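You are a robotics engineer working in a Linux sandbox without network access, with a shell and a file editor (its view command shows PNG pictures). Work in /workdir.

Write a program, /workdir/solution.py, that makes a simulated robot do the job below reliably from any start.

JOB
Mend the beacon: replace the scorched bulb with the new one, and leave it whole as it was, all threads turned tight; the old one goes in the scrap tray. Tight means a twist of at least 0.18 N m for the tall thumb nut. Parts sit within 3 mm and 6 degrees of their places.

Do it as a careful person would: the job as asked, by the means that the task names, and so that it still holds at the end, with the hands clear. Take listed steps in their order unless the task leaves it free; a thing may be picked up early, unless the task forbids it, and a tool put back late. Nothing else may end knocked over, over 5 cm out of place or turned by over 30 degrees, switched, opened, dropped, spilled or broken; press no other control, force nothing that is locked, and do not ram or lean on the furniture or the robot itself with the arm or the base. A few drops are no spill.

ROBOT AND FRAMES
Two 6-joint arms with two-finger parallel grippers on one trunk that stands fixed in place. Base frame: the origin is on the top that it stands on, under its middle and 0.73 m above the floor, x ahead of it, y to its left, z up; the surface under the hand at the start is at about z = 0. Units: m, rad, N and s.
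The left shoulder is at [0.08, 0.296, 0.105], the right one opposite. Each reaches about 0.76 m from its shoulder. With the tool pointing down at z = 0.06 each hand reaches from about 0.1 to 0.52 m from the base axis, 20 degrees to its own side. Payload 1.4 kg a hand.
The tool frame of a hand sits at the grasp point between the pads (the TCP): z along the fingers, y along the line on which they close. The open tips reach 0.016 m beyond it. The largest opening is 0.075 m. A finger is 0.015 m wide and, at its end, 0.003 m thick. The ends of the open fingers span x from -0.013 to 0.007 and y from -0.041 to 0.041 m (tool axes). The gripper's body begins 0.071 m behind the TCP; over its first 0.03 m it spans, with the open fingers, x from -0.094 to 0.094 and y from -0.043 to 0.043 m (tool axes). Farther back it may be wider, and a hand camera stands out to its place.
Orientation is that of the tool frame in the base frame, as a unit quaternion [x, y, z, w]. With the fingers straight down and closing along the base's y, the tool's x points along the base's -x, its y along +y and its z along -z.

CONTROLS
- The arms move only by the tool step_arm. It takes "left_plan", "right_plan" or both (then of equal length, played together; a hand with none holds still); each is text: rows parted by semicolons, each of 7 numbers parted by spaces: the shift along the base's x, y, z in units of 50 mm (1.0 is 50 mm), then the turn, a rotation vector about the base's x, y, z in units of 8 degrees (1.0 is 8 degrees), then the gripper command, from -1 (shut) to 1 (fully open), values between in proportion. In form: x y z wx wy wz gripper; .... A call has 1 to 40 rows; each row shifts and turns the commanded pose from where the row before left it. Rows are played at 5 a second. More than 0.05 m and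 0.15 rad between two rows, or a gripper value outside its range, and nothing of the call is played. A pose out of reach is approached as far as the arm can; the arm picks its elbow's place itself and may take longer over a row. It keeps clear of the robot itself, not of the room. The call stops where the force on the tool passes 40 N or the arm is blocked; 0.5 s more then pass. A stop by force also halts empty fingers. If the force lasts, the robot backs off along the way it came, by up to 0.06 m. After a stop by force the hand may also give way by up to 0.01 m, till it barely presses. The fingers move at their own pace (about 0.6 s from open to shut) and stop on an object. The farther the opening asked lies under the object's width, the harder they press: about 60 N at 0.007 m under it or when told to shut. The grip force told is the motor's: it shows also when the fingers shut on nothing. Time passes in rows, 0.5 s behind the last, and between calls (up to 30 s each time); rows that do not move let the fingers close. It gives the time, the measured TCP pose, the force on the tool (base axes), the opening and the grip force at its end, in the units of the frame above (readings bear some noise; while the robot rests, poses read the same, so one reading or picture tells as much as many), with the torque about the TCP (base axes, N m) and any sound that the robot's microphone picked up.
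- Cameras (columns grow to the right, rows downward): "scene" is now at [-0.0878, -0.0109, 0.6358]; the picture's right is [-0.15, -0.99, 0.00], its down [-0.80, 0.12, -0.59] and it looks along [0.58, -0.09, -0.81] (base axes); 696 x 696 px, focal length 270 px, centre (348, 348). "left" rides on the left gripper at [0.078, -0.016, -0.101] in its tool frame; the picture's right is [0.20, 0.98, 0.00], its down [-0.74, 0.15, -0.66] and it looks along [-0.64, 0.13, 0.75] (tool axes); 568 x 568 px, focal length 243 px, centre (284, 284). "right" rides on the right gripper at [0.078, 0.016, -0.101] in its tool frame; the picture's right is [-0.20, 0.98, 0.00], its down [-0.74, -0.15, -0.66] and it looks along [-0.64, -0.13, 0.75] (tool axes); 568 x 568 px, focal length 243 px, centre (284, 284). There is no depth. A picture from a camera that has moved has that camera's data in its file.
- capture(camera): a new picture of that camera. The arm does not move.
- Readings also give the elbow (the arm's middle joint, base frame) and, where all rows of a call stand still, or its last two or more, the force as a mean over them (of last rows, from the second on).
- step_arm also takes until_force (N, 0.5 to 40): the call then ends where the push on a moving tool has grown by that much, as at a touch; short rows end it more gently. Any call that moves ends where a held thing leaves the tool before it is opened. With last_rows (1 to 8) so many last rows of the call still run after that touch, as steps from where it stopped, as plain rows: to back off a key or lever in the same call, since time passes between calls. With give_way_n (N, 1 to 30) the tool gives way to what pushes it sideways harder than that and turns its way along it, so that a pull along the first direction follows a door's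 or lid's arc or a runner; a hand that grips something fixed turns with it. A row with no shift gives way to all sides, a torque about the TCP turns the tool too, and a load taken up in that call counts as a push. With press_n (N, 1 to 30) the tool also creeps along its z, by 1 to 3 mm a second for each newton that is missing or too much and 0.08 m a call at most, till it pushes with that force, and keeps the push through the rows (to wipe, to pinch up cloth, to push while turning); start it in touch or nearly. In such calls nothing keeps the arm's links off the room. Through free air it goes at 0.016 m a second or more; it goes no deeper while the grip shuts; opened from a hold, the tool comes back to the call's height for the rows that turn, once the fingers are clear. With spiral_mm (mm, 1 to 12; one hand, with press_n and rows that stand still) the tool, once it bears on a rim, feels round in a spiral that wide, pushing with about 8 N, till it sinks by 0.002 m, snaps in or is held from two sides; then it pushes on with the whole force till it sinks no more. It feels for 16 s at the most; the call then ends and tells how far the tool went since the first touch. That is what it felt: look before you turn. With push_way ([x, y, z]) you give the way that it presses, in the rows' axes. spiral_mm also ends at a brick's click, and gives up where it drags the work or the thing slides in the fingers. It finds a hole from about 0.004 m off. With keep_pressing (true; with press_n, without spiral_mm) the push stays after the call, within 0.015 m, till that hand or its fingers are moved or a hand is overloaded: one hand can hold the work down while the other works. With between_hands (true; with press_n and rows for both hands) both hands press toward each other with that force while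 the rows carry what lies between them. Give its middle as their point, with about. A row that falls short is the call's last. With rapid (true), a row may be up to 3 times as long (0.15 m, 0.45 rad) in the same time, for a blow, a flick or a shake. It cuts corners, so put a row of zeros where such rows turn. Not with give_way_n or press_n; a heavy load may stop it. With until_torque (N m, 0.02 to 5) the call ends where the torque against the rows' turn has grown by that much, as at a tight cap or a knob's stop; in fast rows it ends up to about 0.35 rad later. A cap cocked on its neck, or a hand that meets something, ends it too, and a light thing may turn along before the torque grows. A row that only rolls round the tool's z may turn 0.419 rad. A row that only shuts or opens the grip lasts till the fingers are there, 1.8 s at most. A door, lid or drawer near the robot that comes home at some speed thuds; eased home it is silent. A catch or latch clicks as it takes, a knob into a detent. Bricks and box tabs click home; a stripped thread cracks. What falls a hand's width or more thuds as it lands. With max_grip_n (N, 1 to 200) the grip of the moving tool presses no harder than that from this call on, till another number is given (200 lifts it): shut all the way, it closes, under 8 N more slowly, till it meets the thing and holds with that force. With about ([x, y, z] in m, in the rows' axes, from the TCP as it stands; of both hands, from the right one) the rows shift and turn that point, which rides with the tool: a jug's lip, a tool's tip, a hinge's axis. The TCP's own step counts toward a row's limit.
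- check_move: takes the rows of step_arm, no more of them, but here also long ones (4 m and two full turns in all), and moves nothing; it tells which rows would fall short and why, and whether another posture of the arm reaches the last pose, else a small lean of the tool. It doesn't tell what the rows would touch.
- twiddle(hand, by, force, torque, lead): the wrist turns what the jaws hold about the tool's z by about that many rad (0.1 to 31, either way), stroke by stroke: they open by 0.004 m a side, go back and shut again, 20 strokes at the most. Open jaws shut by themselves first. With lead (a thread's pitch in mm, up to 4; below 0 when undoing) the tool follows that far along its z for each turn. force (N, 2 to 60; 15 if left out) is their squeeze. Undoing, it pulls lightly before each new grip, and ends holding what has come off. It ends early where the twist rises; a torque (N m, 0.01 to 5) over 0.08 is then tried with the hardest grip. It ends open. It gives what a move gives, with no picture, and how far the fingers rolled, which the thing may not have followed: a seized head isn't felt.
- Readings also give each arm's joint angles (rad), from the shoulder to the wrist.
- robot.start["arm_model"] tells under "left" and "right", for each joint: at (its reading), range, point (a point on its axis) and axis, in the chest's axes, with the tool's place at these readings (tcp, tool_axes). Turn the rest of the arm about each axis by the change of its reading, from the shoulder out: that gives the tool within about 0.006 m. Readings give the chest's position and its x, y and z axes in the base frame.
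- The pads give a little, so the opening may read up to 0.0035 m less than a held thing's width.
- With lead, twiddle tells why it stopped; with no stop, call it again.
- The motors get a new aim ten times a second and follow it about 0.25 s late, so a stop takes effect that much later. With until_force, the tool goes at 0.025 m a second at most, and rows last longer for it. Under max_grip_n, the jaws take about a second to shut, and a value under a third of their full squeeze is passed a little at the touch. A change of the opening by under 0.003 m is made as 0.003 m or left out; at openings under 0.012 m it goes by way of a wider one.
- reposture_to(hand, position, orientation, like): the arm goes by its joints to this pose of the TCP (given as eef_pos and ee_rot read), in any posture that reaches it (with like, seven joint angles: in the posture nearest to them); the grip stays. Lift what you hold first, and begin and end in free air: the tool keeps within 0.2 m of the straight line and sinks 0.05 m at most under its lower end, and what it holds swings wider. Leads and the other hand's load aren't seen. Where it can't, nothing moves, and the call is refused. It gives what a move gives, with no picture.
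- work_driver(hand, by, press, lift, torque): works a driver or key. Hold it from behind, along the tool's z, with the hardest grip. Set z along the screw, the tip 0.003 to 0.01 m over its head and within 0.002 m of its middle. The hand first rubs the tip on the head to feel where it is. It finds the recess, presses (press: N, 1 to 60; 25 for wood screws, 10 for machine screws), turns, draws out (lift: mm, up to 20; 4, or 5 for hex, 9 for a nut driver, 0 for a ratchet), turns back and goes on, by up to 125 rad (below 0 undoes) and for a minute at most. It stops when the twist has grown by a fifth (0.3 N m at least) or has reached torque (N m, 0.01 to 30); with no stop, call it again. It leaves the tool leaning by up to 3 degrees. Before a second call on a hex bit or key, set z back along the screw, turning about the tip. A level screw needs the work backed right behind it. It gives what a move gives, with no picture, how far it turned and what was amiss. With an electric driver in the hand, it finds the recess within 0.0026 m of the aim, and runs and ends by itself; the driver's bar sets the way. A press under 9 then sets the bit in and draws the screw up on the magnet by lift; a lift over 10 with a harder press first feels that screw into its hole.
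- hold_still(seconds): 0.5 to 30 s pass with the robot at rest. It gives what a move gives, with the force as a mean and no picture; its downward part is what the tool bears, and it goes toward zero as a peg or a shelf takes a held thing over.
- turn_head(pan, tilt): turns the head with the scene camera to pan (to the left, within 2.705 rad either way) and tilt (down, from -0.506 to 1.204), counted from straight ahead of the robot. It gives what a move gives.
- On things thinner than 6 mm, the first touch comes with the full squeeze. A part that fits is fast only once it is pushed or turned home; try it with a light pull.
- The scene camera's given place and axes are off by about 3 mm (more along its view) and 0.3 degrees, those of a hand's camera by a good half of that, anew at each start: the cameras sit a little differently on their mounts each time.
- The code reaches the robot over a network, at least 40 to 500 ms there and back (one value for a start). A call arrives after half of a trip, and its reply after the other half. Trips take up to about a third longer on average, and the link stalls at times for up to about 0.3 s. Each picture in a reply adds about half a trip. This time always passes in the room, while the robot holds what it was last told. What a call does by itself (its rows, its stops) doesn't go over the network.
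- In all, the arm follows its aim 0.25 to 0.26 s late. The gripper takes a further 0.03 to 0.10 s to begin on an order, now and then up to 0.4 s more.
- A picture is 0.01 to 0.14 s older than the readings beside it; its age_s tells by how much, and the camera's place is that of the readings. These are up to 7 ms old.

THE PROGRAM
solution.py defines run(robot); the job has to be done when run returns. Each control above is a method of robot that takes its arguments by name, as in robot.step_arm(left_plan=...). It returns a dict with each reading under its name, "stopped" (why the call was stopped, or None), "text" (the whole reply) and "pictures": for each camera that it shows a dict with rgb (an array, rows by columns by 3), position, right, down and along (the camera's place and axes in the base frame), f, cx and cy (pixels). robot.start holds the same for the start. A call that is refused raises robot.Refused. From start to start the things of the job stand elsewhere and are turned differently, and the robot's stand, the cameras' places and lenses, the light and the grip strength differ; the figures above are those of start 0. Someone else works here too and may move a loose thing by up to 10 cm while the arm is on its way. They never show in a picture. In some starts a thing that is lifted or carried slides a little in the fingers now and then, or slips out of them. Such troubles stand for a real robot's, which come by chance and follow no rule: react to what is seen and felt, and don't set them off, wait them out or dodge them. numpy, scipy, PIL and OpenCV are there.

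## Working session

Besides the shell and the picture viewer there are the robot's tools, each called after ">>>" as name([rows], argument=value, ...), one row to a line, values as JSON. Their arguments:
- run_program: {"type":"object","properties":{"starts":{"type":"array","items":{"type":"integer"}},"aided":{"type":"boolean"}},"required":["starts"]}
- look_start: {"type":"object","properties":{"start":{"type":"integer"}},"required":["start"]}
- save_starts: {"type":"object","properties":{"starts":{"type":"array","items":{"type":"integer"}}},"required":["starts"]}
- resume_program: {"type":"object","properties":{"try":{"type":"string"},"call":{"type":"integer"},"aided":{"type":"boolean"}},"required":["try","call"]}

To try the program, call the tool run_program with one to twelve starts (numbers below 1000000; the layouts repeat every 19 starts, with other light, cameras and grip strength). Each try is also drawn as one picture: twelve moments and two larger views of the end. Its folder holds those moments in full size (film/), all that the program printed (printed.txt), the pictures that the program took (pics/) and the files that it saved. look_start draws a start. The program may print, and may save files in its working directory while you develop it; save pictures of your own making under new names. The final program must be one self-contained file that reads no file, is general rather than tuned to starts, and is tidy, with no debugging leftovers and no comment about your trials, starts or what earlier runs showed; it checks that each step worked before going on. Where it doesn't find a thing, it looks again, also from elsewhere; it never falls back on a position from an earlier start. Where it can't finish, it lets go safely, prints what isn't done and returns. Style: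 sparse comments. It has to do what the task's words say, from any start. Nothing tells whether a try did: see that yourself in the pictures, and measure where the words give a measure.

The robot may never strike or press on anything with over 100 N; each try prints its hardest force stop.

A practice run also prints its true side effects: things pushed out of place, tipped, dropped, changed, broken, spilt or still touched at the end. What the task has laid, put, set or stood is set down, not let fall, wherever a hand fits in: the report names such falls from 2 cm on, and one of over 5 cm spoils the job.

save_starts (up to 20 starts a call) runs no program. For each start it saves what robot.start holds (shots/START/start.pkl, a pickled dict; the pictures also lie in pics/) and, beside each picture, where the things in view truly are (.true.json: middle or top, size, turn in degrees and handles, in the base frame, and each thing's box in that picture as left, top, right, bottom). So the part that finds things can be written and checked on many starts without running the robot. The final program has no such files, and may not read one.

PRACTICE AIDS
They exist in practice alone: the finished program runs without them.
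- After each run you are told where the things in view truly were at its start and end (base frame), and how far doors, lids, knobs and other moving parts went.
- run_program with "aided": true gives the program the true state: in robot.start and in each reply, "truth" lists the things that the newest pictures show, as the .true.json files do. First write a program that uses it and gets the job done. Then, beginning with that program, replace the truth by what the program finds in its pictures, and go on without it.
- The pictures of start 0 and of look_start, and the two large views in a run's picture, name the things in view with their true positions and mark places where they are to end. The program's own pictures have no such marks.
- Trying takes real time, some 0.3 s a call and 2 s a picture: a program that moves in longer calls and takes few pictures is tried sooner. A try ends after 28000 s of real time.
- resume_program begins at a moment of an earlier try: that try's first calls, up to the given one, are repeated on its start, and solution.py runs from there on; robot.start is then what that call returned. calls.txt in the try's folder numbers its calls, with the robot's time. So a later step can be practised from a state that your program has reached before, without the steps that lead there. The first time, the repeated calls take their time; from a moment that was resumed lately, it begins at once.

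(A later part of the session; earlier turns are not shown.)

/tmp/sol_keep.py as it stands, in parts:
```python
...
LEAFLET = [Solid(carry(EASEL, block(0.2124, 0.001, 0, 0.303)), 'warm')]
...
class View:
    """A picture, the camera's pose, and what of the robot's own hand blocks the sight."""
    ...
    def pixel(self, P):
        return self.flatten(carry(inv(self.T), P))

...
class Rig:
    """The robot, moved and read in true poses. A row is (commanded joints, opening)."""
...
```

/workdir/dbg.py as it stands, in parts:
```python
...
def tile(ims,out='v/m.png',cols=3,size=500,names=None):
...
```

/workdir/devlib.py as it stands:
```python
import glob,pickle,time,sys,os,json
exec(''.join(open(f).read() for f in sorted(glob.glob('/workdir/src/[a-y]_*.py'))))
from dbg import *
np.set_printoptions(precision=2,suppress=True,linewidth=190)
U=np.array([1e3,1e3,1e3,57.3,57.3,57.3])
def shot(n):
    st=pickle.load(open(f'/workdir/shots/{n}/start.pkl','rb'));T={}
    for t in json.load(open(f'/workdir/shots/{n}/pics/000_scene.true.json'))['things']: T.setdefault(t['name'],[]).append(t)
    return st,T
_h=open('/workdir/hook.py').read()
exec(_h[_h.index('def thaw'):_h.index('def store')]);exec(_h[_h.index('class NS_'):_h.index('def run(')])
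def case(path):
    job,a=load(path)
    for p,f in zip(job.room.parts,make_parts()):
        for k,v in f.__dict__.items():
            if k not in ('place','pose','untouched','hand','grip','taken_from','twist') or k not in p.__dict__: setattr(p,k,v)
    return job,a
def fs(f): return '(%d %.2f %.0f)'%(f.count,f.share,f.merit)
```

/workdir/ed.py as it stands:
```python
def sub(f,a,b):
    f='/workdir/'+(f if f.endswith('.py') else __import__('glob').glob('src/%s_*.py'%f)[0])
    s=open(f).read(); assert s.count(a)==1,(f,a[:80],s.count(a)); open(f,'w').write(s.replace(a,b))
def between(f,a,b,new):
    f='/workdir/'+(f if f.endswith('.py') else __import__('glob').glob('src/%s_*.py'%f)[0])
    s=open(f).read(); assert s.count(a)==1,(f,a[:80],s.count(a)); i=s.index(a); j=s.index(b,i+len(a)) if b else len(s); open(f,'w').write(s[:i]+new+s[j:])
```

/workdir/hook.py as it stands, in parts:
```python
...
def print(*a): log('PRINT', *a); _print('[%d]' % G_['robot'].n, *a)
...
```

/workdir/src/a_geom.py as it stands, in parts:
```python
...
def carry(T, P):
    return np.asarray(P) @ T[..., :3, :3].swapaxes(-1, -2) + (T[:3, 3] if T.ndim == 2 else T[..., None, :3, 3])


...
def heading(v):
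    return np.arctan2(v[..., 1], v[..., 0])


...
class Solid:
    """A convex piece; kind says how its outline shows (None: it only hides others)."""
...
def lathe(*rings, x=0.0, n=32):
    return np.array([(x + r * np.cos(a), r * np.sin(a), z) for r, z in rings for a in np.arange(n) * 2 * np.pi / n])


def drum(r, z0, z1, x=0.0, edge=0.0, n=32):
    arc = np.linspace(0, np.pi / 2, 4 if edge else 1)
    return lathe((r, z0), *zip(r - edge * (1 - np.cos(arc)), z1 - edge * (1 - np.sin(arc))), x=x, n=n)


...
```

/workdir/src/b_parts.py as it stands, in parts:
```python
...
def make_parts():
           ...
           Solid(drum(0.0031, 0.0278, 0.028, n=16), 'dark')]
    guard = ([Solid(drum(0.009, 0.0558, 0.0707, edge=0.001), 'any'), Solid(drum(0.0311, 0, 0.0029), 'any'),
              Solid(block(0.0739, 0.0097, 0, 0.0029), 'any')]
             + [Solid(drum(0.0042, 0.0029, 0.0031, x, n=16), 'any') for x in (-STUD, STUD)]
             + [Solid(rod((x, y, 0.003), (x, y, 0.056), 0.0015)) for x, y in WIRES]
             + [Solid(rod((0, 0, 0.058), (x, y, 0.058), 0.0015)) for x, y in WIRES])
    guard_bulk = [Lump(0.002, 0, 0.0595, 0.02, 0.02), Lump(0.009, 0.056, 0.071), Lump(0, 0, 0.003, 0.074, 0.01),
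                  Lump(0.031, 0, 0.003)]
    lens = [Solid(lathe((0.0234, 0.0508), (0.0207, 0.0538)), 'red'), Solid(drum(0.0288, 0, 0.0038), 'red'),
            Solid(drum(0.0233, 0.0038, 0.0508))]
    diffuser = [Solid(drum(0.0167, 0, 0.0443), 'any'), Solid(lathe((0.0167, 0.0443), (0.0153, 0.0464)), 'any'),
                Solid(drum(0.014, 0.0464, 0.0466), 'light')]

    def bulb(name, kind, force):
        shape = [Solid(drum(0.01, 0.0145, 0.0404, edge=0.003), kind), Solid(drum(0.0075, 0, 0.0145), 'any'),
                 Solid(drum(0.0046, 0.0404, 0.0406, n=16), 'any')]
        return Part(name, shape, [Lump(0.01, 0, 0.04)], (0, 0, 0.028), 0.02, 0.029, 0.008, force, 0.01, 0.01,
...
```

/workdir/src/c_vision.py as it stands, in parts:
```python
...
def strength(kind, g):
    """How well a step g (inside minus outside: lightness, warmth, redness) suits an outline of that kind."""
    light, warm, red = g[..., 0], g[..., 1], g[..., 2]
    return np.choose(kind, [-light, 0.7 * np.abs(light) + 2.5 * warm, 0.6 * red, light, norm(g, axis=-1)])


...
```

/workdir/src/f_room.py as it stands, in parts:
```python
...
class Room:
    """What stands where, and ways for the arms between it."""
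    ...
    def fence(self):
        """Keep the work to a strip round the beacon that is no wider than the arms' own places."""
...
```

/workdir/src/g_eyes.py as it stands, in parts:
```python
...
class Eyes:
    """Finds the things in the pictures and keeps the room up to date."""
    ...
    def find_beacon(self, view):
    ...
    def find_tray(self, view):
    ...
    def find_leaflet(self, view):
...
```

```bash
cd /workdir; cat t_acc.py; cat ba1.py; cat t_tour.py; cat x_views.py; ls runs | tail -20
```

```text
from devlib import *
def S_(kindf):
    def strength(kind,g):
        light, warm, red = g[..., 0], g[..., 1], g[..., 2]
        return np.choose(kind, [-light, 0.7 * np.abs(light) + 2.5 * warm, kindf(light,red), light, norm(g, axis=-1)])
    import devlib;devlib.strength=strength
def ev(tag,k,show=0):
    out=[];sh=[]
    for job,v in C[tag]:
        p=job.room.parts[k];B=job.cal.beacon();e=job.eyes
        f=Fit([v],BASE,B,spread(.0015,.0015,.0015,.005,.005,.005),e.loose_solids()+[s for q in job.room.parts if q.place=='seat' for s in moved(q.shape,q.pose)],reaches=(3,2,2))
        T=f.T@p.seat
        g=Fit([v],p.shape,T,e.unturned(p,spread(.002,.002,.002,.05,.05,.03)),e.screens(p),reaches=(3,2,2))
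        h=Fit([v],p.shape,T,e.unturned(p,spread(.002,.002,.0007,.005,.005,.03)),e.screens(p),reaches=(3,2,2))
        R=about('z',heading(T[:3,3]-v.T[:3,3]))[:3,:3];d=gap(T,g.T);d2=gap(T,h.T);out.append(np.r_[np.r_[d[:3]@R,d[3:]@R]*U,d2[:3]@R*1e3]);sh.append(g.share)
        if show: print('   ',gap(T,g.T)*U,fs(g),fs(f),'%.3f'%norm(T[:3,3]-v.T[:3,3]),v.name)
    out=np.array(out);print(tag,'share %.2f/%.2f mean'%(np.mean(sh),min(sh)),out.mean(0),'sd',out.std(0),'max',np.abs(out).max(0),sep=' ')
np.set_printoptions(precision=1)
tags={'guard':2,'lens':3,'diffuser':4,'old':5,'new':6}
C={t:[case(f) for f in sorted(glob.glob('runs/022_*/tour/*_%s.pkl'%t))] for t in sys.argv[1:]}
for t in C:
    ev(t,tags[t],t=='lens')
    if t=='lens':
        for fn in (lambda l,r:0.3*r-l,lambda l,r:0.15*r+np.abs(l)*(r>0.05),lambda l,r:np.minimum(0.6*r,0.1+np.abs(l))): S_(fn);ev(t,3)
from devlib import *
def cone(*rings,x=0.0,n=32): return np.array([(x+r*np.cos(a),r*np.sin(a),z) for r,z in rings for a in np.arange(n)*2*np.pi/n])
P0=dict(bx=83,by=43,be=4.8,tx=104.4,ty=11.8,tz=2,rr=20,rz=33,sr=12,sz=38,or_=9,oz=32,ur=3,uz=46,
 nr=12.8,n0=15.6,n1=28,ns=6.2,nh=3, kr=9,k0=56,k1=70.8,gr=31,gz=3,gx=74,gy=9.9,gh=4,
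 fr=29,fz=4,lr=24,l0=51,lt=21,l1=54, dr=16.7,d0=44.5,dt=14.5,d1=47,dd=14, qr=10,q0=14,q1=40,qe=2.5,qc=7.5,qd=5, wr=10,w0=14,w1=40,we=2.5,wd=5)
if os.path.exists('ba1.json'): P0.update(json.load(open('ba1.json')))
def build(P,tag):
    p=type('P',(),{k:v*1e-3 for k,v in P.items()});L=[]
    def add(V,kind,z=0,x=0): L.append((np.array(V)+(x,0,z),kind))
    add(block(p.bx,p.by,-0.01,0.028,p.be),'warm');add(block(p.tx,p.ty,0,p.tz),'any');add(drum(p.rr,0.028,p.rz),'any');add(drum(p.sr,0.033,p.sz),'dark')
    for x in(-STUD,STUD): add(drum(p.or_,0.028,p.oz,x),'any');add(drum(p.ur,0.032,p.uz,x,n=16),'any')
    if tag=='all':
        for x in(-STUD,STUD): add(drum(p.nr,p.n0,p.n1),'dark',.035,x);add(drum(p.ns,0,p.n0),'warm',.035,x);add(drum(p.nh,p.n1,p.n1+.0002,n=16),'dark',.035,x)
    if tag in('all','guard'):
        add(drum(p.kr,p.k0,p.k1,edge=.001),'any',.032);add(drum(p.gr,0,p.gz),'any',.032);add(block(p.gx,p.gy,0,p.gz),'any',.032)
        for x in(-STUD,STUD): add(drum(p.gh,p.gz,p.gz+.0002,x,n=16),'any',.032)
        for x,y in WIRES: add(rod((x,y,.003),(x,y,.056),.0015),None,.032);add(rod((0,0,.058),(x,y,.058),.0015),None,.032)
    if tag in('all','guard','lens'):
        add(cone((p.lr,p.l0),(p.lt,p.l1)),'red',.028);add(drum(p.fr,0,p.fz),'red',.028);add(drum(.0235,.004,p.l0),None,.028)
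    if tag=='diffuser':
        add(cone((p.dr,p.d0),(p.dt,p.d1)),'any',.028);add(drum(p.dr,0,p.d0),'any',.028);add(drum(p.dd,p.d1,p.d1+.0002),'light',.028)
    if tag=='old': add(drum(p.qr,p.q0,p.q1,edge=p.qe),'dark',.028);add(drum(p.qc,0,p.q0),'any',.028);add(drum(p.qd,p.q1,p.q1+.0002,n=16),'any',.028)
    if tag=='new': add(drum(p.wr,p.w0,p.w1,edge=p.we),'warm',.028);add(drum(p.qc,0,p.w0),'any',.028);add(drum(p.wd,p.w1,p.w1+.0002,n=16),'any',.028)
    return L
if __name__=='__main__':
  data=[]
  for f in sorted(glob.glob('runs/022_*/tour/*.pkl')):
    job,v=case(f);v._slopes={};data.append([f,f.split('_')[-1][:-4],job.cal.beacon(),job.eyes.loose_solids()])
  for f in sorted(glob.glob('runs/02[12]_*/cases/00[0-4]*_beacon.pkl')):
    job,(v,*_)=case(f)
    if v.name!='scene' and all(p.untouched for p in job.room.parts[:6]):
        fit=job.cal.see_beacon(v,job.eyes.beacon_shape(),job.eyes.loose_solids())
        if fit.count>220 and norm(v.T[:3,3]-fit.T[:3,3])<0.27:
            v.T=job.cal.camera(v);data.append([f,'all',job.cal.beacon(),job.eyes.loose_solids()])
  print(len(data));keys=list(P0);P=dict(P0)
  for it in range(3):
    H=np.eye(len(keys))/1.0**2;g=np.zeros(len(keys));stat={}
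    sh={t:[Solid(V,k) for V,k in build(P,t)] for t in {d[1] for d in data}}
    dV={t:[[V for V,k in build({**P,q:P[q]+.05},t)] for q in keys] for t in sh}
    for d in data:
        job,v=case(d[0])
        if d[1]=='all': v=v[0];job.cal.see_beacon(v,job.eyes.beacon_shape(),d[3])
        fit=Fit([v],sh[d[1]],d[2],spread(.002,.002,.002,.01,.01,.01),d[3],reaches=(3,2,2) if it==0 else (2,2));d[2]=fit.T
        Pp,n,target,w,r,piece=fit.marks[0];M=inv(v.T)@fit.T;Pc=carry(M,Pp)
        gg=v.f/Pc[:,2:]*np.c_[n,-(n*Pc[:,:2]).sum(1)/Pc[:,2]]@M[:3,:3];J=np.c_[gg,np.cross(Pp,gg)];W=2*w/(1+(r/.7)**2)**2
        K=np.zeros((len(r),len(keys)))
        for i in set(piece):
            m=piece==i;V=sh[d[1]][i].V;h0=(v.flatten(carry(M,V))@n[m].T).max(0)
            for j in range(len(keys)):
                V2=dV[d[1]][j][i]
                if np.abs(V2-V).max()>1e-9: K[m,j]=((v.flatten(carry(M,V2))@n[m].T).max(0)-h0)/.05
            s=stat.setdefault((d[1],i),[0,0]);s[0]+=m.sum();s[1]+=fit.good[m].sum()
        A=J.T@(J*W[:,None])+inv(spread(.002,.002,.002,.01,.01,.01));Bm=J.T@(K*W[:,None])
        H+=K.T@(K*W[:,None])-Bm.T@np.linalg.solve(A,Bm);g+=K.T@(W*r)-Bm.T@np.linalg.solve(A,J.T@(W*r))
    dx=np.linalg.solve(H,g)*1.5
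    for k,x in zip(keys,dx):P[k]+=x
    print(it,' '.join('%s=%.2f'%(k,P[k]) for k in keys),flush=True)
  for t in sh: print(t,' '.join('%d:%.2f(%d)'%(i,s[1]/s[0],s[0]) for (tt,i),s in sorted(stat.items()) if tt==t))
  json.dump(P,open('ba1.json','w'))
from devlib import *
tag=sys.argv[1];k={'guard':2,'lens':3,'diffuser':4,'old':5,'new':6}[tag]
ims=[];names=[]
for f in sorted(glob.glob('runs/022_*/tour/*_%s.pkl'%tag))[int(sys.argv[2])::int(sys.argv[3])]:
    job,v=case(f);p=job.room.parts[k]
    fit=Fit([v],p.shape,job.room.seat(p),spread(*[1e-6]*6),job.eyes.screens(p),reaches=(3,))
    ims.append(drawfit(fit,k=6,pad=10));names.append(f[9:17]+f.split('/')[-1][:4])
tile(ims,cols=3,size=620,names=names)

def tour(job, tag, z):
    for hand in HANDS:
        job.calibrate(hand); job.rig.jaws(hand, FULL)
        for away, turn, tilt in [(0.07, -0.9, 0.15), (0.07, 0.7, 0.15), (0.05, 0, 0.5), (0.06, 0.3, 0.7)]:
            c, T = job.plan.vantage(hand, carry(job.cal.beacon(), z * UP), away, turn, tilt, 0.012)
            if np.isinf(c): continue
            try: job.travel(hand, T, 0.015)
            except Setback as e: print(e); continue
            v = job.eyes.look(hand); os.makedirs('tour', exist_ok=True)
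            store('tour/%04d_%s.pkl' % (G_['robot'].n, tag), job, v)
def setup(job):
    old = Job.steps
    def steps(self):
        for i, (n, s) in enumerate(old(self)):
            def f(i=i, s=s):
                if i in (4, 5, 6, 7): tour(self, {4: 'guard', 5: 'lens', 6: 'diffuser', 7: 'old'}[i], {4: 0.07, 5: 0.06, 6: 0.055, 7: 0.05}[i])
                s()
                if i == 7: tour(self, 'base', 0.04)
                if i == 8: tour(self, 'new', 0.05)
            yield n, f
    Job.steps = steps
005_start2
006_start8
007_start2
008_start2
009_start2
010_start2
011_start2
012_start2
013_start2
014_start2
015_start2
016_start2
017_start2
018_start2
019_start2
020_start2
021_start2
022_start13
022_start5
022_start8
```

```bash
cd /workdir; python - <<'E'
from ed import *
sub('c','0.6 * red, light','0.3 * red - light, light')
E
cp ba1.json ba1_old.json; python ba1.py 2>&1 | cut -c1-700
```

```text
163
0 bx=82.57 by=42.52 be=4.95 tx=103.89 ty=11.28 tz=3.04 rr=20.29 rz=29.43 sr=12.14 sz=36.82 or_=8.97 oz=31.97 ur=2.88 uz=45.12 nr=12.88 n0=15.02 n1=27.58 ns=6.43 nh=3.09 kr=9.06 k0=55.57 k1=70.38 gr=31.07 gz=2.81 gx=73.69 gy=9.63 gh=4.21 fr=28.79 fz=3.44 lr=23.37 l0=50.62 lt=20.57 l1=53.66 dr=16.61 d0=44.15 dt=15.66 d1=45.69 dd=13.99 qr=9.90 q0=14.93 q1=40.36 qe=2.80 qc=7.48 qd=4.87 wr=10.15 w0=14.25 w1=40.60 we=3.63 wd=4.38
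1 bx=82.55 by=42.51 be=4.95 tx=103.88 ty=11.26 tz=3.07 rr=20.29 rz=29.32 sr=12.14 sz=36.81 or_=8.99 oz=31.93 ur=2.88 uz=45.08 nr=12.89 n0=15.01 n1=27.55 ns=6.44 nh=3.10 kr=9.07 k0=55.53 k1=70.32 gr=31.08 gz=2.78 gx=73.69 gy=9.63 gh=4.20 fr=28.88 fz=3.23 lr=23.47 l0=50.66 lt=20.73 l1=53.57 dr=16.61 d0=44.13 dt=15.90 d1=45.34 dd=13.94 qr=9.90 q0=14.93 q1=40.33 qe=2.80 qc=7.48 qd=4.87 wr=10.16 w0=14.21 w1=40.58 we=3.64 wd=4.38
2 bx=82.55 by=42.50 be=5.00 tx=103.87 ty=11.25 tz=3.08 rr=20.30 rz=29.23 sr=12.14 sz=36.79 or_=9.01 oz=31.89 ur=2.88 uz=45.05 nr=12.89 n0=15.00 n1=27.52 ns=6.46 nh=3.10 kr=9.08 k0=55.51 k1=70.28 gr=31.08 gz=2.76 gx=73.69 gy=9.64 gh=4.20 fr=28.97 fz=3.04 lr=23.52 l0=50.67 lt=20.82 l1=53.52 dr=16.62 d0=44.11 dt=16.05 d1=45.10 dd=13.88 qr=9.90 q0=14.93 q1=40.32 qe=2.81 qc=7.49 qd=4.87 wr=10.16 w0=14.19 w1=40.56 we=3.67 wd=4.38
all 0:0.90(1381) 1:0.75(740) 4:0.76(33) 6:0.88(24) 8:0.91(778) 9:0.75(178) 10:0.99(98) 11:0.93(777) 12:0.92(136) 13:1.00(123) 14:0.89(490) 15:0.71(826) 16:0.81(1196) 27:0.74(798) 28:0.90(10)
base 0:0.91(3920) 1:0.76(1361) 2:0.76(1150) 3:0.46(936) 4:0.70(597) 5:0.87(451) 6:0.67(635) 7:0.68(461)
old 0:0.90(3741) 1:0.77(1269) 2:0.76(1007) 3:0.40(605) 4:0.73(605) 5:0.89(443) 6:0.63(638) 7:0.68(462) 8:0.75(1128) 9:0.86(21) 10:0.95(222)
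new 0:0.89(3760) 1:0.79(1285) 2:0.76(1000) 3:0.38(575) 4:0.71(594) 5:0.89(441) 6:0.64(634) 7:0.67(462) 8:0.68(1157) 9:0.88(8) 10:0.99(199)
guard 0:0.88(3190) 1:0.80(1059) 4:0.90(50) 5:0.57(232) 6:0.56(48) 7:0.57(280) 8:0.85(867) 9:0.73(1054) 10:0.79(2210) 11:0.91(123) 12:0.92(141) 21:0.81(1178) 22:0.82(38)
diffuser 0:0.90(3565) 1:0.77(1241) 2:0.80(782) 4:0.68(594) 5:0.91(411) 6:0.67(634) 7:0.68(462) 8:0.65(992) 9:0.64(800) 10:0.52(690)
lens 0:0.90(3363) 1:0.74(1190) 4:0.67(543) 5:0.80(394) 6:0.63(594) 7:0.68(438) 8:0.85(1713) 9:0.75(1208)
```

```bash
cd /workdir; cp ba1_old.json ba1.json; python - <<'E'
from ed import *
sub('b',"lathe((0.0234, 0.0508), (0.0207, 0.0538)), 'red'), Solid(drum(0.0288, 0, 0.0038), 'red')","lathe((0.0235, 0.0508), (0.0208, 0.0537)), 'red'), Solid(drum(0.0289, 0, 0.0033), 'red')")
E
sed -i 's/^    if t==.lens.:/    if 0:/' t_acc.py; python t_acc.py lens | cut -c1-200
```

```text
    [-1.2  0.4  0.6 -0.1  0.4  0. ] (121 0.94 89) (283 0.89 194) 0.219 left
    [-1.5  0.4  0.9  0.3 -0.   0. ] (127 0.95 96) (223 0.87 140) 0.218 left
    [-2.   1.   1.3  0.3  0.4 -0. ] (119 0.92 88) (187 0.74 105) 0.191 left
    [-1.4  0.4  0.2  0.   0.1  0. ] (101 0.90 74) (201 0.84 124) 0.194 left
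    [-1.5  0.3  0.7  0.2 -0.  -0. ] (137 0.99 103) (228 0.86 150) 0.212 right
    [-1.3 -0.2  1.1  0.   0.1 -0. ] (131 0.97 95) (287 0.91 201) 0.214 right
    [-1.4  0.1  0.5 -0.3  0.3  0. ] (113 0.85 81) (200 0.75 100) 0.184 right
    [-1.6 -0.6  0.9 -0.4  0.3 -0. ] (107 0.91 79) (175 0.85 116) 0.190 right
    [-0.4  1.5  1.3 -0.4  0.1 -0. ] (126 0.95 92) (254 0.92 180) 0.213 left
    [-1.1  0.9  1.4  0.2 -0.3  0. ] (136 0.99 103) (217 0.81 142) 0.214 left
    [-1.4  1.4  1.2  0.3  0.2  0. ] (126 0.93 92) (201 0.80 117) 0.187 left
    [-1.8  1.3  0.9  0.1  0.3  0. ] (109 0.93 80) (214 0.82 141) 0.193 left
    [-0.6  0.9  0.6  0.2 -0.1  0. ] (133 1.00 100) (225 0.86 149) 0.218 right
    [-0.8  0.2  1.4  0.2  0.2  0. ] (130 0.97 97) (278 0.87 185) 0.215 right
    [-0.8  0.8  0.6 -0.2  0.2  0. ] (113 0.90 84) (203 0.82 102) 0.189 right
    [-1.3  0.1  1.  -0.4  0.3  0. ] (108 0.96 82) (195 0.83 127) 0.196 right
    [-0.2  1.8  1.3 -0.2  0.3  0. ] (128 0.94 94) (283 0.88 192) 0.210 left
    [-1.1  1.3  1.5  0.3 -0.2  0. ] (128 0.96 97) (226 0.89 145) 0.215 left
    [-1.2  2.   1.4  0.1 -0.   0. ] (121 0.91 89) (190 0.73 113) 0.188 left
    [-1.2  1.7  0.7  0.2  0.3  0. ] (104 0.90 76) (210 0.85 135) 0.193 left
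    [ 0.1  1.2 -0.6  0.1  0.   0. ] (126 0.98 93) (215 0.84 126) 0.220 right
    [-0.4  1.  -0.4  0.   0.1 -0. ] (125 0.96 85) (289 0.88 191) 0.218 right
    [-0.3  1.4  0.1 -0.6  0.3  0. ] (110 0.87 77) (170 0.66 71) 0.191 right
    [-0.7  1.   0.5 -0.5  0.2 -0. ] (104 0.92 76) (177 0.85 113) 0.197 right
lens share 0.94/0.85 mean [-0.9  0.5  0.8  0.1  0.1  0.  -0.8  0.5  0.7] sd [1.  0.7 0.6 0.2 0.3 0.  1.  0.7 0.5] max [2.4 1.4 1.5 0.3 0.6 0.  2.3 1.3 1.3]
```

```bash
cd /workdir; python - <<'E'
from ed import *
sub('b',"lathe((0.0235, 0.0508), (0.0208, 0.0537)), 'red'), Solid(drum(0.0289, 0, 0.0033), 'red')","lathe((0.0237, 0.051), (0.021, 0.054)), 'red'), Solid(drum(0.0291, 0, 0.0035), 'red')")
E
python t_acc.py lens | tail -1 | cut -c1-200; python t_acc.py guard diffuser new | cut -c1-200; cat t_scene.py t_plan.py
```

```text
lens share 0.94/0.87 mean [-0.1  0.5 -0.2  0.   0.3  0.  -0.1  0.5 -0.1] sd [1.  0.7 0.6 0.2 0.3 0.  0.9 0.7 0.5] max [1.7 1.3 1.9 0.3 0.8 0.  1.9 1.3 1.4]
guard share 0.78/0.65 mean [-0.1  0.   0.5  0.1 -0.2  0.1 -0.   0.1  0.2] sd [0.6 0.2 0.5 0.2 0.7 0.2 0.4 0.2 0.3] max [1.4 0.6 1.4 0.5 1.7 0.5 0.9 0.7 0.6]
diffuser share 0.59/0.43 mean [ 0.5 -0.   0.1  0.  -0.2  0.   0.3 -0.   0. ] sd [1.  0.3 0.6 0.7 1.2 0.  0.5 0.2 0.2] max [3.2 0.7 1.4 1.8 2.8 0.  1.5 0.4 0.6]
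new share 0.65/0.51 mean [-0.6 -0.   0.2  0.1  0.6 -0.  -0.3 -0.1  0.2] sd [0.6 0.4 0.6 0.7 1.  0.  0.4 0.2 0.2] max [2.3 0.8 1.3 1.6 1.9 0.  1.1 0.5 0.5]
from devlib import *
class R:
    def __init__(s,st): s.start=st
ims=[]
for n in map(int,sys.argv[1:] or range(19)):
    st,T=shot(n);rig=Rig(R(st));room=Room(rig);e=Eyes(room);room.parts[-1].place='lost'
    v=View(st['pictures']['scene'],'scene');t=time.time()
    ok=e.find_beacon(v);B=rig.cal.beacon();room.fence()
    c=T['red lens'][0];out=f"{n} B {ok} {(B[:2,3]-c['centre'][:2])*1e3} {np.degrees(heading(B[:,0]))-c['yaw']:.1f}"
    ok=e.find_tray(v);c=T['scrap tray'][0]
    out+=f" | tray {(room.tray[:2,3]-c['centre'][:2])*1e3} {wrap(np.degrees(heading(room.tray[:,0]))-c['yaw'],180):.1f}" if ok else ' | NO TRAY'
    ok=e.find_leaflet(v);c=min(T['leaflet'],key=lambda t:abs(t['centre'][1]-B[1,3]))
    out+=f" | leaf {(carry(room.leaflet,(0,.091,0))[:2]-c['centre'][:2])*1e3} {wrap(np.degrees(heading(room.leaflet[:,0]))-c['yaw'],180):.1f}" if ok else ' | NO LEAF'
    p=room.parts[-1];f=e.sightings(p,v);c=T['new bulb'][0]
    if f: out+=f" | bulb {np.array([s for s,_ in f[:3]])} {(p.centre(f[0][1])-c['centre'])*1e3} {wrap(np.degrees(heading(f[0][1][:,2]))-c['yaw'],360):.0f} {np.degrees(lean(f[0][1])):.0f}"
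    print(out,round(time.time()-t,1))
    if len(sys.argv)>1:
        odd,mask=e.dbg;im=v.rgb.copy();im[mask>0]//=2;im[...,1]=np.where(mask>0,im[...,1],np.minimum(255,im[...,1]+odd*300))
        for s_,T_ in f: cv2.putText(im,'%.2f'%s_,tuple(v.pixel(p.centre(T_)).astype(int).tolist()),0,.35,(255,0,0))
        ims.append(im[130:560,130:560])
if ims: tile(ims,cols=3,size=600)
from devlib import *
class R:
    def __init__(s,st): s.start=st
def world(n):
    st,T=shot(n);rig=Rig(R(st));room=Room(rig);pl=Planner(room)
    c=T['red lens'][0];rig.cal.x[:3]=*c['centre'][:2],np.radians(c['yaw']);room.fence()
    c=T['scrap tray'][0];room.tray=flat(*c['centre'][:2],np.radians(c['yaw']))
    c=min(T['leaflet'],key=lambda t:abs(t['centre'][1]-rig.cal.x[1]));room.leaflet=flat(*c['centre'][:2],np.radians(c['yaw']))@pose((0,-.091,0))
    for p in room.parts:p.pose=room.seat(p)
    b=room.parts[-1];c=T['new bulb'][0];b.place='table';b.pose=b.laid(about('z',np.radians(c['yaw']))@about('y',np.pi/2),np.array(c['centre'][:2]))
    return rig,room,pl
def desc(T): return f"({T[0,3]:.2f},{T[1,3]:.2f} h{np.degrees(heading(np.cross(T[:3,1],UP))):.0f} t{np.degrees(np.arcsin(-T[2,0])):.0f})"
def do(room,pl,p,goals,out):
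    for g in goals:
        t=time.time();r=pl.taking(p,g)
        if r:
            h,grip=r;c0=pl.reach_cost(h,p,(p.pose@grip)[None],pl.opening(p,grip),pl.rise(p,p.place=='seat'))[0];T0=p.pose@grip;grip=p.squeezed(grip);c,G=pl.placing(h,p,grip,g)
            out.append(f"{p.name[:7]}>{g} {h[0]} {desc(T0)}{c0:.1f}{desc(G@grip)}{c:.1f} {time.time()-t:.0f}s")
            p.taken_from=heading(grip[:3,2]) if p.upright() else 0
            p.pose=G if g=='seat' else p.settled(G);p.place=g if g in('seat','tray') else 'table';return g
    out.append(f'{p.name} FAIL {goals}')
if __name__=='__main__':
  for n in map(int,sys.argv[1:] or range(19)):
    rig,room,pl=world(n);out=[];P=room.parts
    if do(room,pl,P[-1],['stand','lie'],out)=='lie':do(room,pl,P[-1],['stand'],out)
    for p in P[:2]:
        s=pl.sweep(p);out.append(f'sweep {s and (s[0],s[1],np.degrees(s[2:]).round())}')
        p.pose=raised(p.pose,.006);do(room,pl,p,['stand'],out)
    for p in P[2:5]:do(room,pl,p,['stand'],out)
    if do(room,pl,P[5],['tray','between'],out)=='between':do(room,pl,P[5],['tray'],out)
    for p in [P[6],P[4],P[3],P[2],P[0],P[1]]:
        if do(room,pl,p,['seat','between'],out)=='between':do(room,pl,p,['seat'],out)
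    print(n,*(out if len(sys.argv)>1 else [o for o in out if 'FAIL' in o or 'sweep' in o or 'new bul>st' in o or '>lie' in o or 'betw' in o]),sep='\n   ' if len(sys.argv)>1 else ' | ',flush=True)
```

```bash
cd /workdir; export OMP_NUM_THREADS=1; (python t_scene.py 2>&1 | cut -c1-200 > /tmp/scene.txt) & (python t_plan.py 2>&1 | cut -c1-420 > /tmp/plan.txt); wait; cat /tmp/scene.txt /tmp/plan.txt
```

```text
0 B True [-3.37  2.65] -0.2 | tray [-0.01 -2.77] -0.1 | leaf [-4.78  1.9 ] 0.3 | bulb [0.64 0.24 0.1 ] [-12.76  -5.71  10.3 ] 122 180 5.9
1 B True [1.49 2.08] -0.2 | tray [ 3.15 -0.11] -2.1 | leaf [1.17 1.67] 0.1 | bulb [0.75 0.15 0.13] [-2.51  0.98  0.  ] -18 90 10.1
2 B True [1.8  2.08] -0.1 | tray [5.41 2.75] -0.5 | leaf [0.9  1.09] 0.1 | bulb [0.72 0.13 0.09] [ 1.48 -2.42  0.  ] 11 90 8.1
3 B True [-0.45  0.52] 0.3 | tray [5.13 2.85] 0.6 | leaf [-136.11 -123.9 ] 29.3 | bulb [0.14 0.1  0.07] [-246.34 -343.63    0.  ] -108 90 6.3
4 B True [3.77 4.18] 0.3 | tray [6.27 9.5 ] 0.2 | leaf [3.89 3.4 ] 0.6 | bulb [0.69 0.22 0.22] [2.21 4.22 0.  ] -4 90 9.4
5 B True [-1.06 -5.04] -0.0 | tray [-2.71 -4.23] 0.1 | leaf [-0.22 -5.94] 0.4 | bulb [0.71 0.27 0.14] [-2.46 -5.81  0.  ] 12 90 10.4
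6 B True [-0.93  7.71] 0.1 | tray [3.19 4.02] -0.2 | leaf [-0.58  7.74] 0.2 | bulb [0.13 0.12 0.09] [-99.34 242.9    0.  ] -78 90 6.4
7 B True [ 1.15 -3.11] -0.2 | tray [ 3.52 -5.51] -0.3 | leaf [ 0.95 -4.68] -0.4 | bulb [0.71 0.13 0.1 ] [ 1.48 -0.78  0.  ] -3 90 13.4
8 B True [ 1.53 -4.2 ] 0.4 | tray [ 7.24 -2.43] 0.4 | leaf [ 1.48 -3.87] 0.4 | bulb [0.41 0.08 0.03] [-0.83 -5.41  0.  ] 4 90 8.7
9 B True [-2.69 -0.02] 0.2 | tray [ 2.02 -0.78] 0.2 | leaf [-4.51  1.86] 0.3 | bulb [0.43 0.14 0.14] [-4.79 -0.81  0.  ] -3 90 9.6
10 B True [-2.47  1.86] 0.1 | tray [1.44 4.02] 0.0 | leaf [-2.07  1.91] -0.2 | bulb [0.73 0.17 0.09] [-3.73  1.99  0.  ] -2 90 6.7
11 B True [4.97 2.33] 0.1 | tray [9.54 4.87] 0.6 | leaf [7.4  2.97] 0.1 | bulb [0.68 0.3  0.09] [ 7.11 -0.22  0.  ] 22 90 6.3
12 B True [-1.33 -4.72] 0.0 | tray [ 2.45 -3.9 ] -0.3 | leaf [-1.51 -5.06] 0.1 | bulb [0.73 0.23 0.13] [-4.39 -8.09  0.  ] 2 90 10.3
13 B True [-0.38 -0.04] 0.1 | tray [ 3.43 -1.5 ] -0.2 | leaf [-0.35  0.68] -0.2 | bulb [0.34 0.18 0.11] [0.63 0.22 0.  ] 5 90 11.4
14 B True [3.65 0.83] -0.2 | tray [7.41 2.15] -0.1 | leaf [2.9  0.23] -0.2 | bulb [0.31 0.13 0.1 ] [4.87 2.81 0.  ] -13 90 12.0
15 B True [ 0.05 -0.8 ] -0.0 | tray [ 4.3 -2.8] 0.0 | leaf [ 2.2  -0.71] 0.2 | bulb [0.66 0.28 0.11] [ 0.17 -4.02  0.  ] 23 90 9.5
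16 B True [-3.85 -0.48] -0.3 | tray [-1.71  1.83] -0.1 | leaf [-3.44 -1.9 ] -0.4 | bulb [0.59 0.25 0.16] [-17.65   0.93  10.3 ] -175 180 10.7
17 B True [-5.68 -0.81] -0.1 | tray [-2.26 -2.61] -0.3 | leaf [-5.67 -1.61] 0.5 | bulb [0.29 0.12 0.12] [-7.56  3.85  0.  ] -40 90 11.6
18 B True [-3.12  2.84] 0.4 | tray [1.81 2.05] 0.1 | leaf [-4.87  4.05] -0.3 | bulb [0.74 0.18 0.08] [8.92 8.98 0.  ] 170 90 5.9
0 | new bul>stand l (0.15,0.13 h-122 t-22)1.5(0.12,-0.01 h-79 t56)2.0 1s | sweep ('left', 0, array([-172.,  -23.])) | sweep ('left', 0, array([-27.,  67.]))
1 | new bul>lie r (0.20,0.05 h131 t-0)0.5(0.17,0.00 h146 t4)2.2 5s | new bul>stand r (0.17,0.01 h146 t-22)1.5(0.16,0.01 h73 t56)1.9 1s | sweep ('right', 0, array([-73.,  25.])) | sweep ('left', 0, array([-27.,  74.]))
2 | new bul>stand r (0.17,-0.13 h-11 t-22)1.5(0.12,0.01 h105 t56)1.9 1s | sweep ('left', 0, array([-172.,  -23.])) | sweep ('left', 0, array([-27.,  67.]))
3 | new bul>lie l (0.28,0.16 h-4 t-0)1.0(0.13,-0.06 h-158 t-4)2.3 5s | new bul>stand l (0.13,-0.06 h22 t-22)1.5(0.12,-0.05 h-81 t56)2.2 1s | sweep ('left', 0, array([-135.,   14.])) | sweep ('left', 0, array([-189., -109.]))
4 | new bul>lie l (0.09,0.05 h-108 t12)0.8(0.15,-0.04 h-180 t4)1.9 12s | new bul>stand l (0.15,-0.04 h0 t-22)1.5(0.12,-0.05 h-81 t56)2.2 1s | sweep ('left', 0, array([-135.,   14.])) | sweep ('left', 0, array([-189., -109.]))
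5 | new bul>lie l (0.18,0.01 h-169 t12)0.8(0.19,0.01 h-39 t4)1.8 9s | new bul>stand r (0.19,0.01 h141 t-22)1.5(0.22,-0.01 h62 t56)1.9 1s | sweep ('right', 0, array([-79.,  26.])) | sweep ('left', 0, array([-26.,  79.]))
6 | new bul>lie l (0.23,0.06 h-179 t-32)2.2(0.18,-0.04 h-71 t-0)2.8 3s | new bul>stand l (0.17,-0.04 h-161 t-28)1.8(0.18,0.01 h-68 t52)1.3 1s | sweep ('right', 0, array([-73.,  25.])) | sweep ('left', 0, array([-27.,  74.]))
7 | new bul>lie l (0.10,-0.02 h25 t12)0.9(0.12,-0.05 h-81 t4)1.8 11s | new bul>stand r (0.12,-0.05 h99 t-22)1.5(0.12,0.01 h79 t56)1.9 1s | sweep ('right', 0, array([-73.,  26.])) | sweep ('right', 0, array([  5., 154.]))
8 | new bul>stand l (0.33,0.20 h-94 t-22)1.5(0.12,-0.01 h-79 t56)2.0 1s | sweep ('left', 0, array([-172.,  -23.])) | sweep ('left', 0, array([-27.,  67.]))
9 | new bul>stand l (0.13,0.17 h-110 t-32)1.9(0.12,-0.01 h-79 t52)1.0 1s | sweep ('left', 0, array([-172.,  -23.])) | sweep ('left', 0, array([-27.,  67.]))
10 | new bul>lie r (0.13,-0.06 h115 t-0)0.5(0.12,0.07 h55 t4)2.2 7s | new bul>stand l (0.13,0.07 h55 t-28)1.8(0.12,-0.01 h-79 t52)1.3 1s | sweep ('left', 0, array([-172.,  -23.])) | sweep ('left', 0, array([-27.,  67.]))
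11 | new bul>stand l (0.10,0.05 h46 t-32)1.9(0.22,0.03 h-60 t52)1.0 2s | sweep ('right', 0, array([-79.,  26.])) | sweep ('left', 0, array([-26.,  79.]))
12 | new bul>stand r (0.12,-0.04 h66 t-22)1.5(0.12,0.01 h105 t56)1.9 1s | sweep ('left', 0, array([-172.,  -23.])) | sweep ('left', 0, array([-27.,  67.]))
13 | new bul>lie l (0.29,0.19 h-50 t12)0.8(0.34,0.15 h-107 t4)1.9 6s | new bul>stand l (0.34,0.15 h73 t-22)1.5(0.12,-0.01 h-79 t56)2.0 1s | sweep ('left', 0, array([-172.,  -23.])) | sweep ('left', 0, array([-27.,  67.]))
14 | new bul>stand l (0.29,0.21 h-10 t-22)1.5(0.12,-0.01 h-79 t56)2.0 1s | sweep ('left', 0, array([-172.,  -23.])) | sweep ('left', 0, array([-27.,  67.]))
15 | new bul>stand r (0.10,0.10 h-23 t-22)1.5(0.18,-0.01 h68 t56)1.9 1s | sweep ('right', 0, array([-88.,  27.])) | sweep ('right', 0, array([  3., 152.]))
16 | new bul>lie l (0.36,-0.01 h-5 t-0)1.5(0.34,0.15 h-107 t-4)2.3 4s | new bul>stand l (0.34,0.15 h73 t-22)1.5(0.12,-0.01 h-79 t56)2.0 1s | sweep ('left', 0, array([-172.,  -23.])) | sweep ('left', 0, array([-27.,  67.]))
17 | new bul>stand l (0.43,-0.01 h85 t-36)2.7(0.22,0.01 h-62 t52)0.6 1s | sweep ('right', 0, array([-85.,  27.])) | sweep ('left', 0, array([-27.,  73.]))
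18 | new bul>lie l (0.18,0.08 h-147 t12)2.0(0.12,-0.05 h-81 t4)1.9 4s | new bul>stand r (0.12,-0.05 h99 t-22)1.5(0.12,0.01 h105 t56)1.9 1s | sweep ('left', 0, array([-172.,  -23.])) | sweep ('left', 0, array([-27.,  67.]))
```

```bash
cd /workdir; python - <<'E'
from devlib import *
class R:
    def __init__(s,st): s.start=st
ims=[]
for n in (3,6):
    st,T=shot(n);rig=Rig(R(st));room=Room(rig);e=Eyes(room);room.parts[-1].place='lost'
    v=View(st['pictures']['scene'],'scene');e.find_beacon(v);room.fence();e.find_tray(v);e.find_leaflet(v)
    im=v.rgb.copy()
    P=v.pixel(carry(room.leaflet,LEAFLET[0].V));h=cv2.convexHull(P.astype(np.int32));cv2.polylines(im,[h],True,(0,255,0))
    print([(t['centre'],t['yaw']) for t in T['leaflet']],T['new bulb'][0]['centre'],T['red lens'][0]['centre'],T['red lens'][0]['yaw'],room.leaflet[:2,3],np.degrees(heading(room.leaflet[:,0])))
    cv2.circle(im,tuple(v.pixel(np.array(T['new bulb'][0]['centre'])).astype(int).tolist()),12,(255,0,255))
    ims.append(im[60:600,80:620])
tile(ims,cols=2,size=800)
E
```

```text
[([0.39, 0.268, 0.133], -47.0)] [0.29, 0.156, 0.01] [0.163, 0.106, 0.055] -45.0 [0.23 0.06] -17.728452027546922
[([0.529, 0.112, 0.133], -77.0)] [0.235, 0.061, 0.01] [0.29, 0.01, 0.055] -90.0 [0.44 0.1 ] -76.8360182587693
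```

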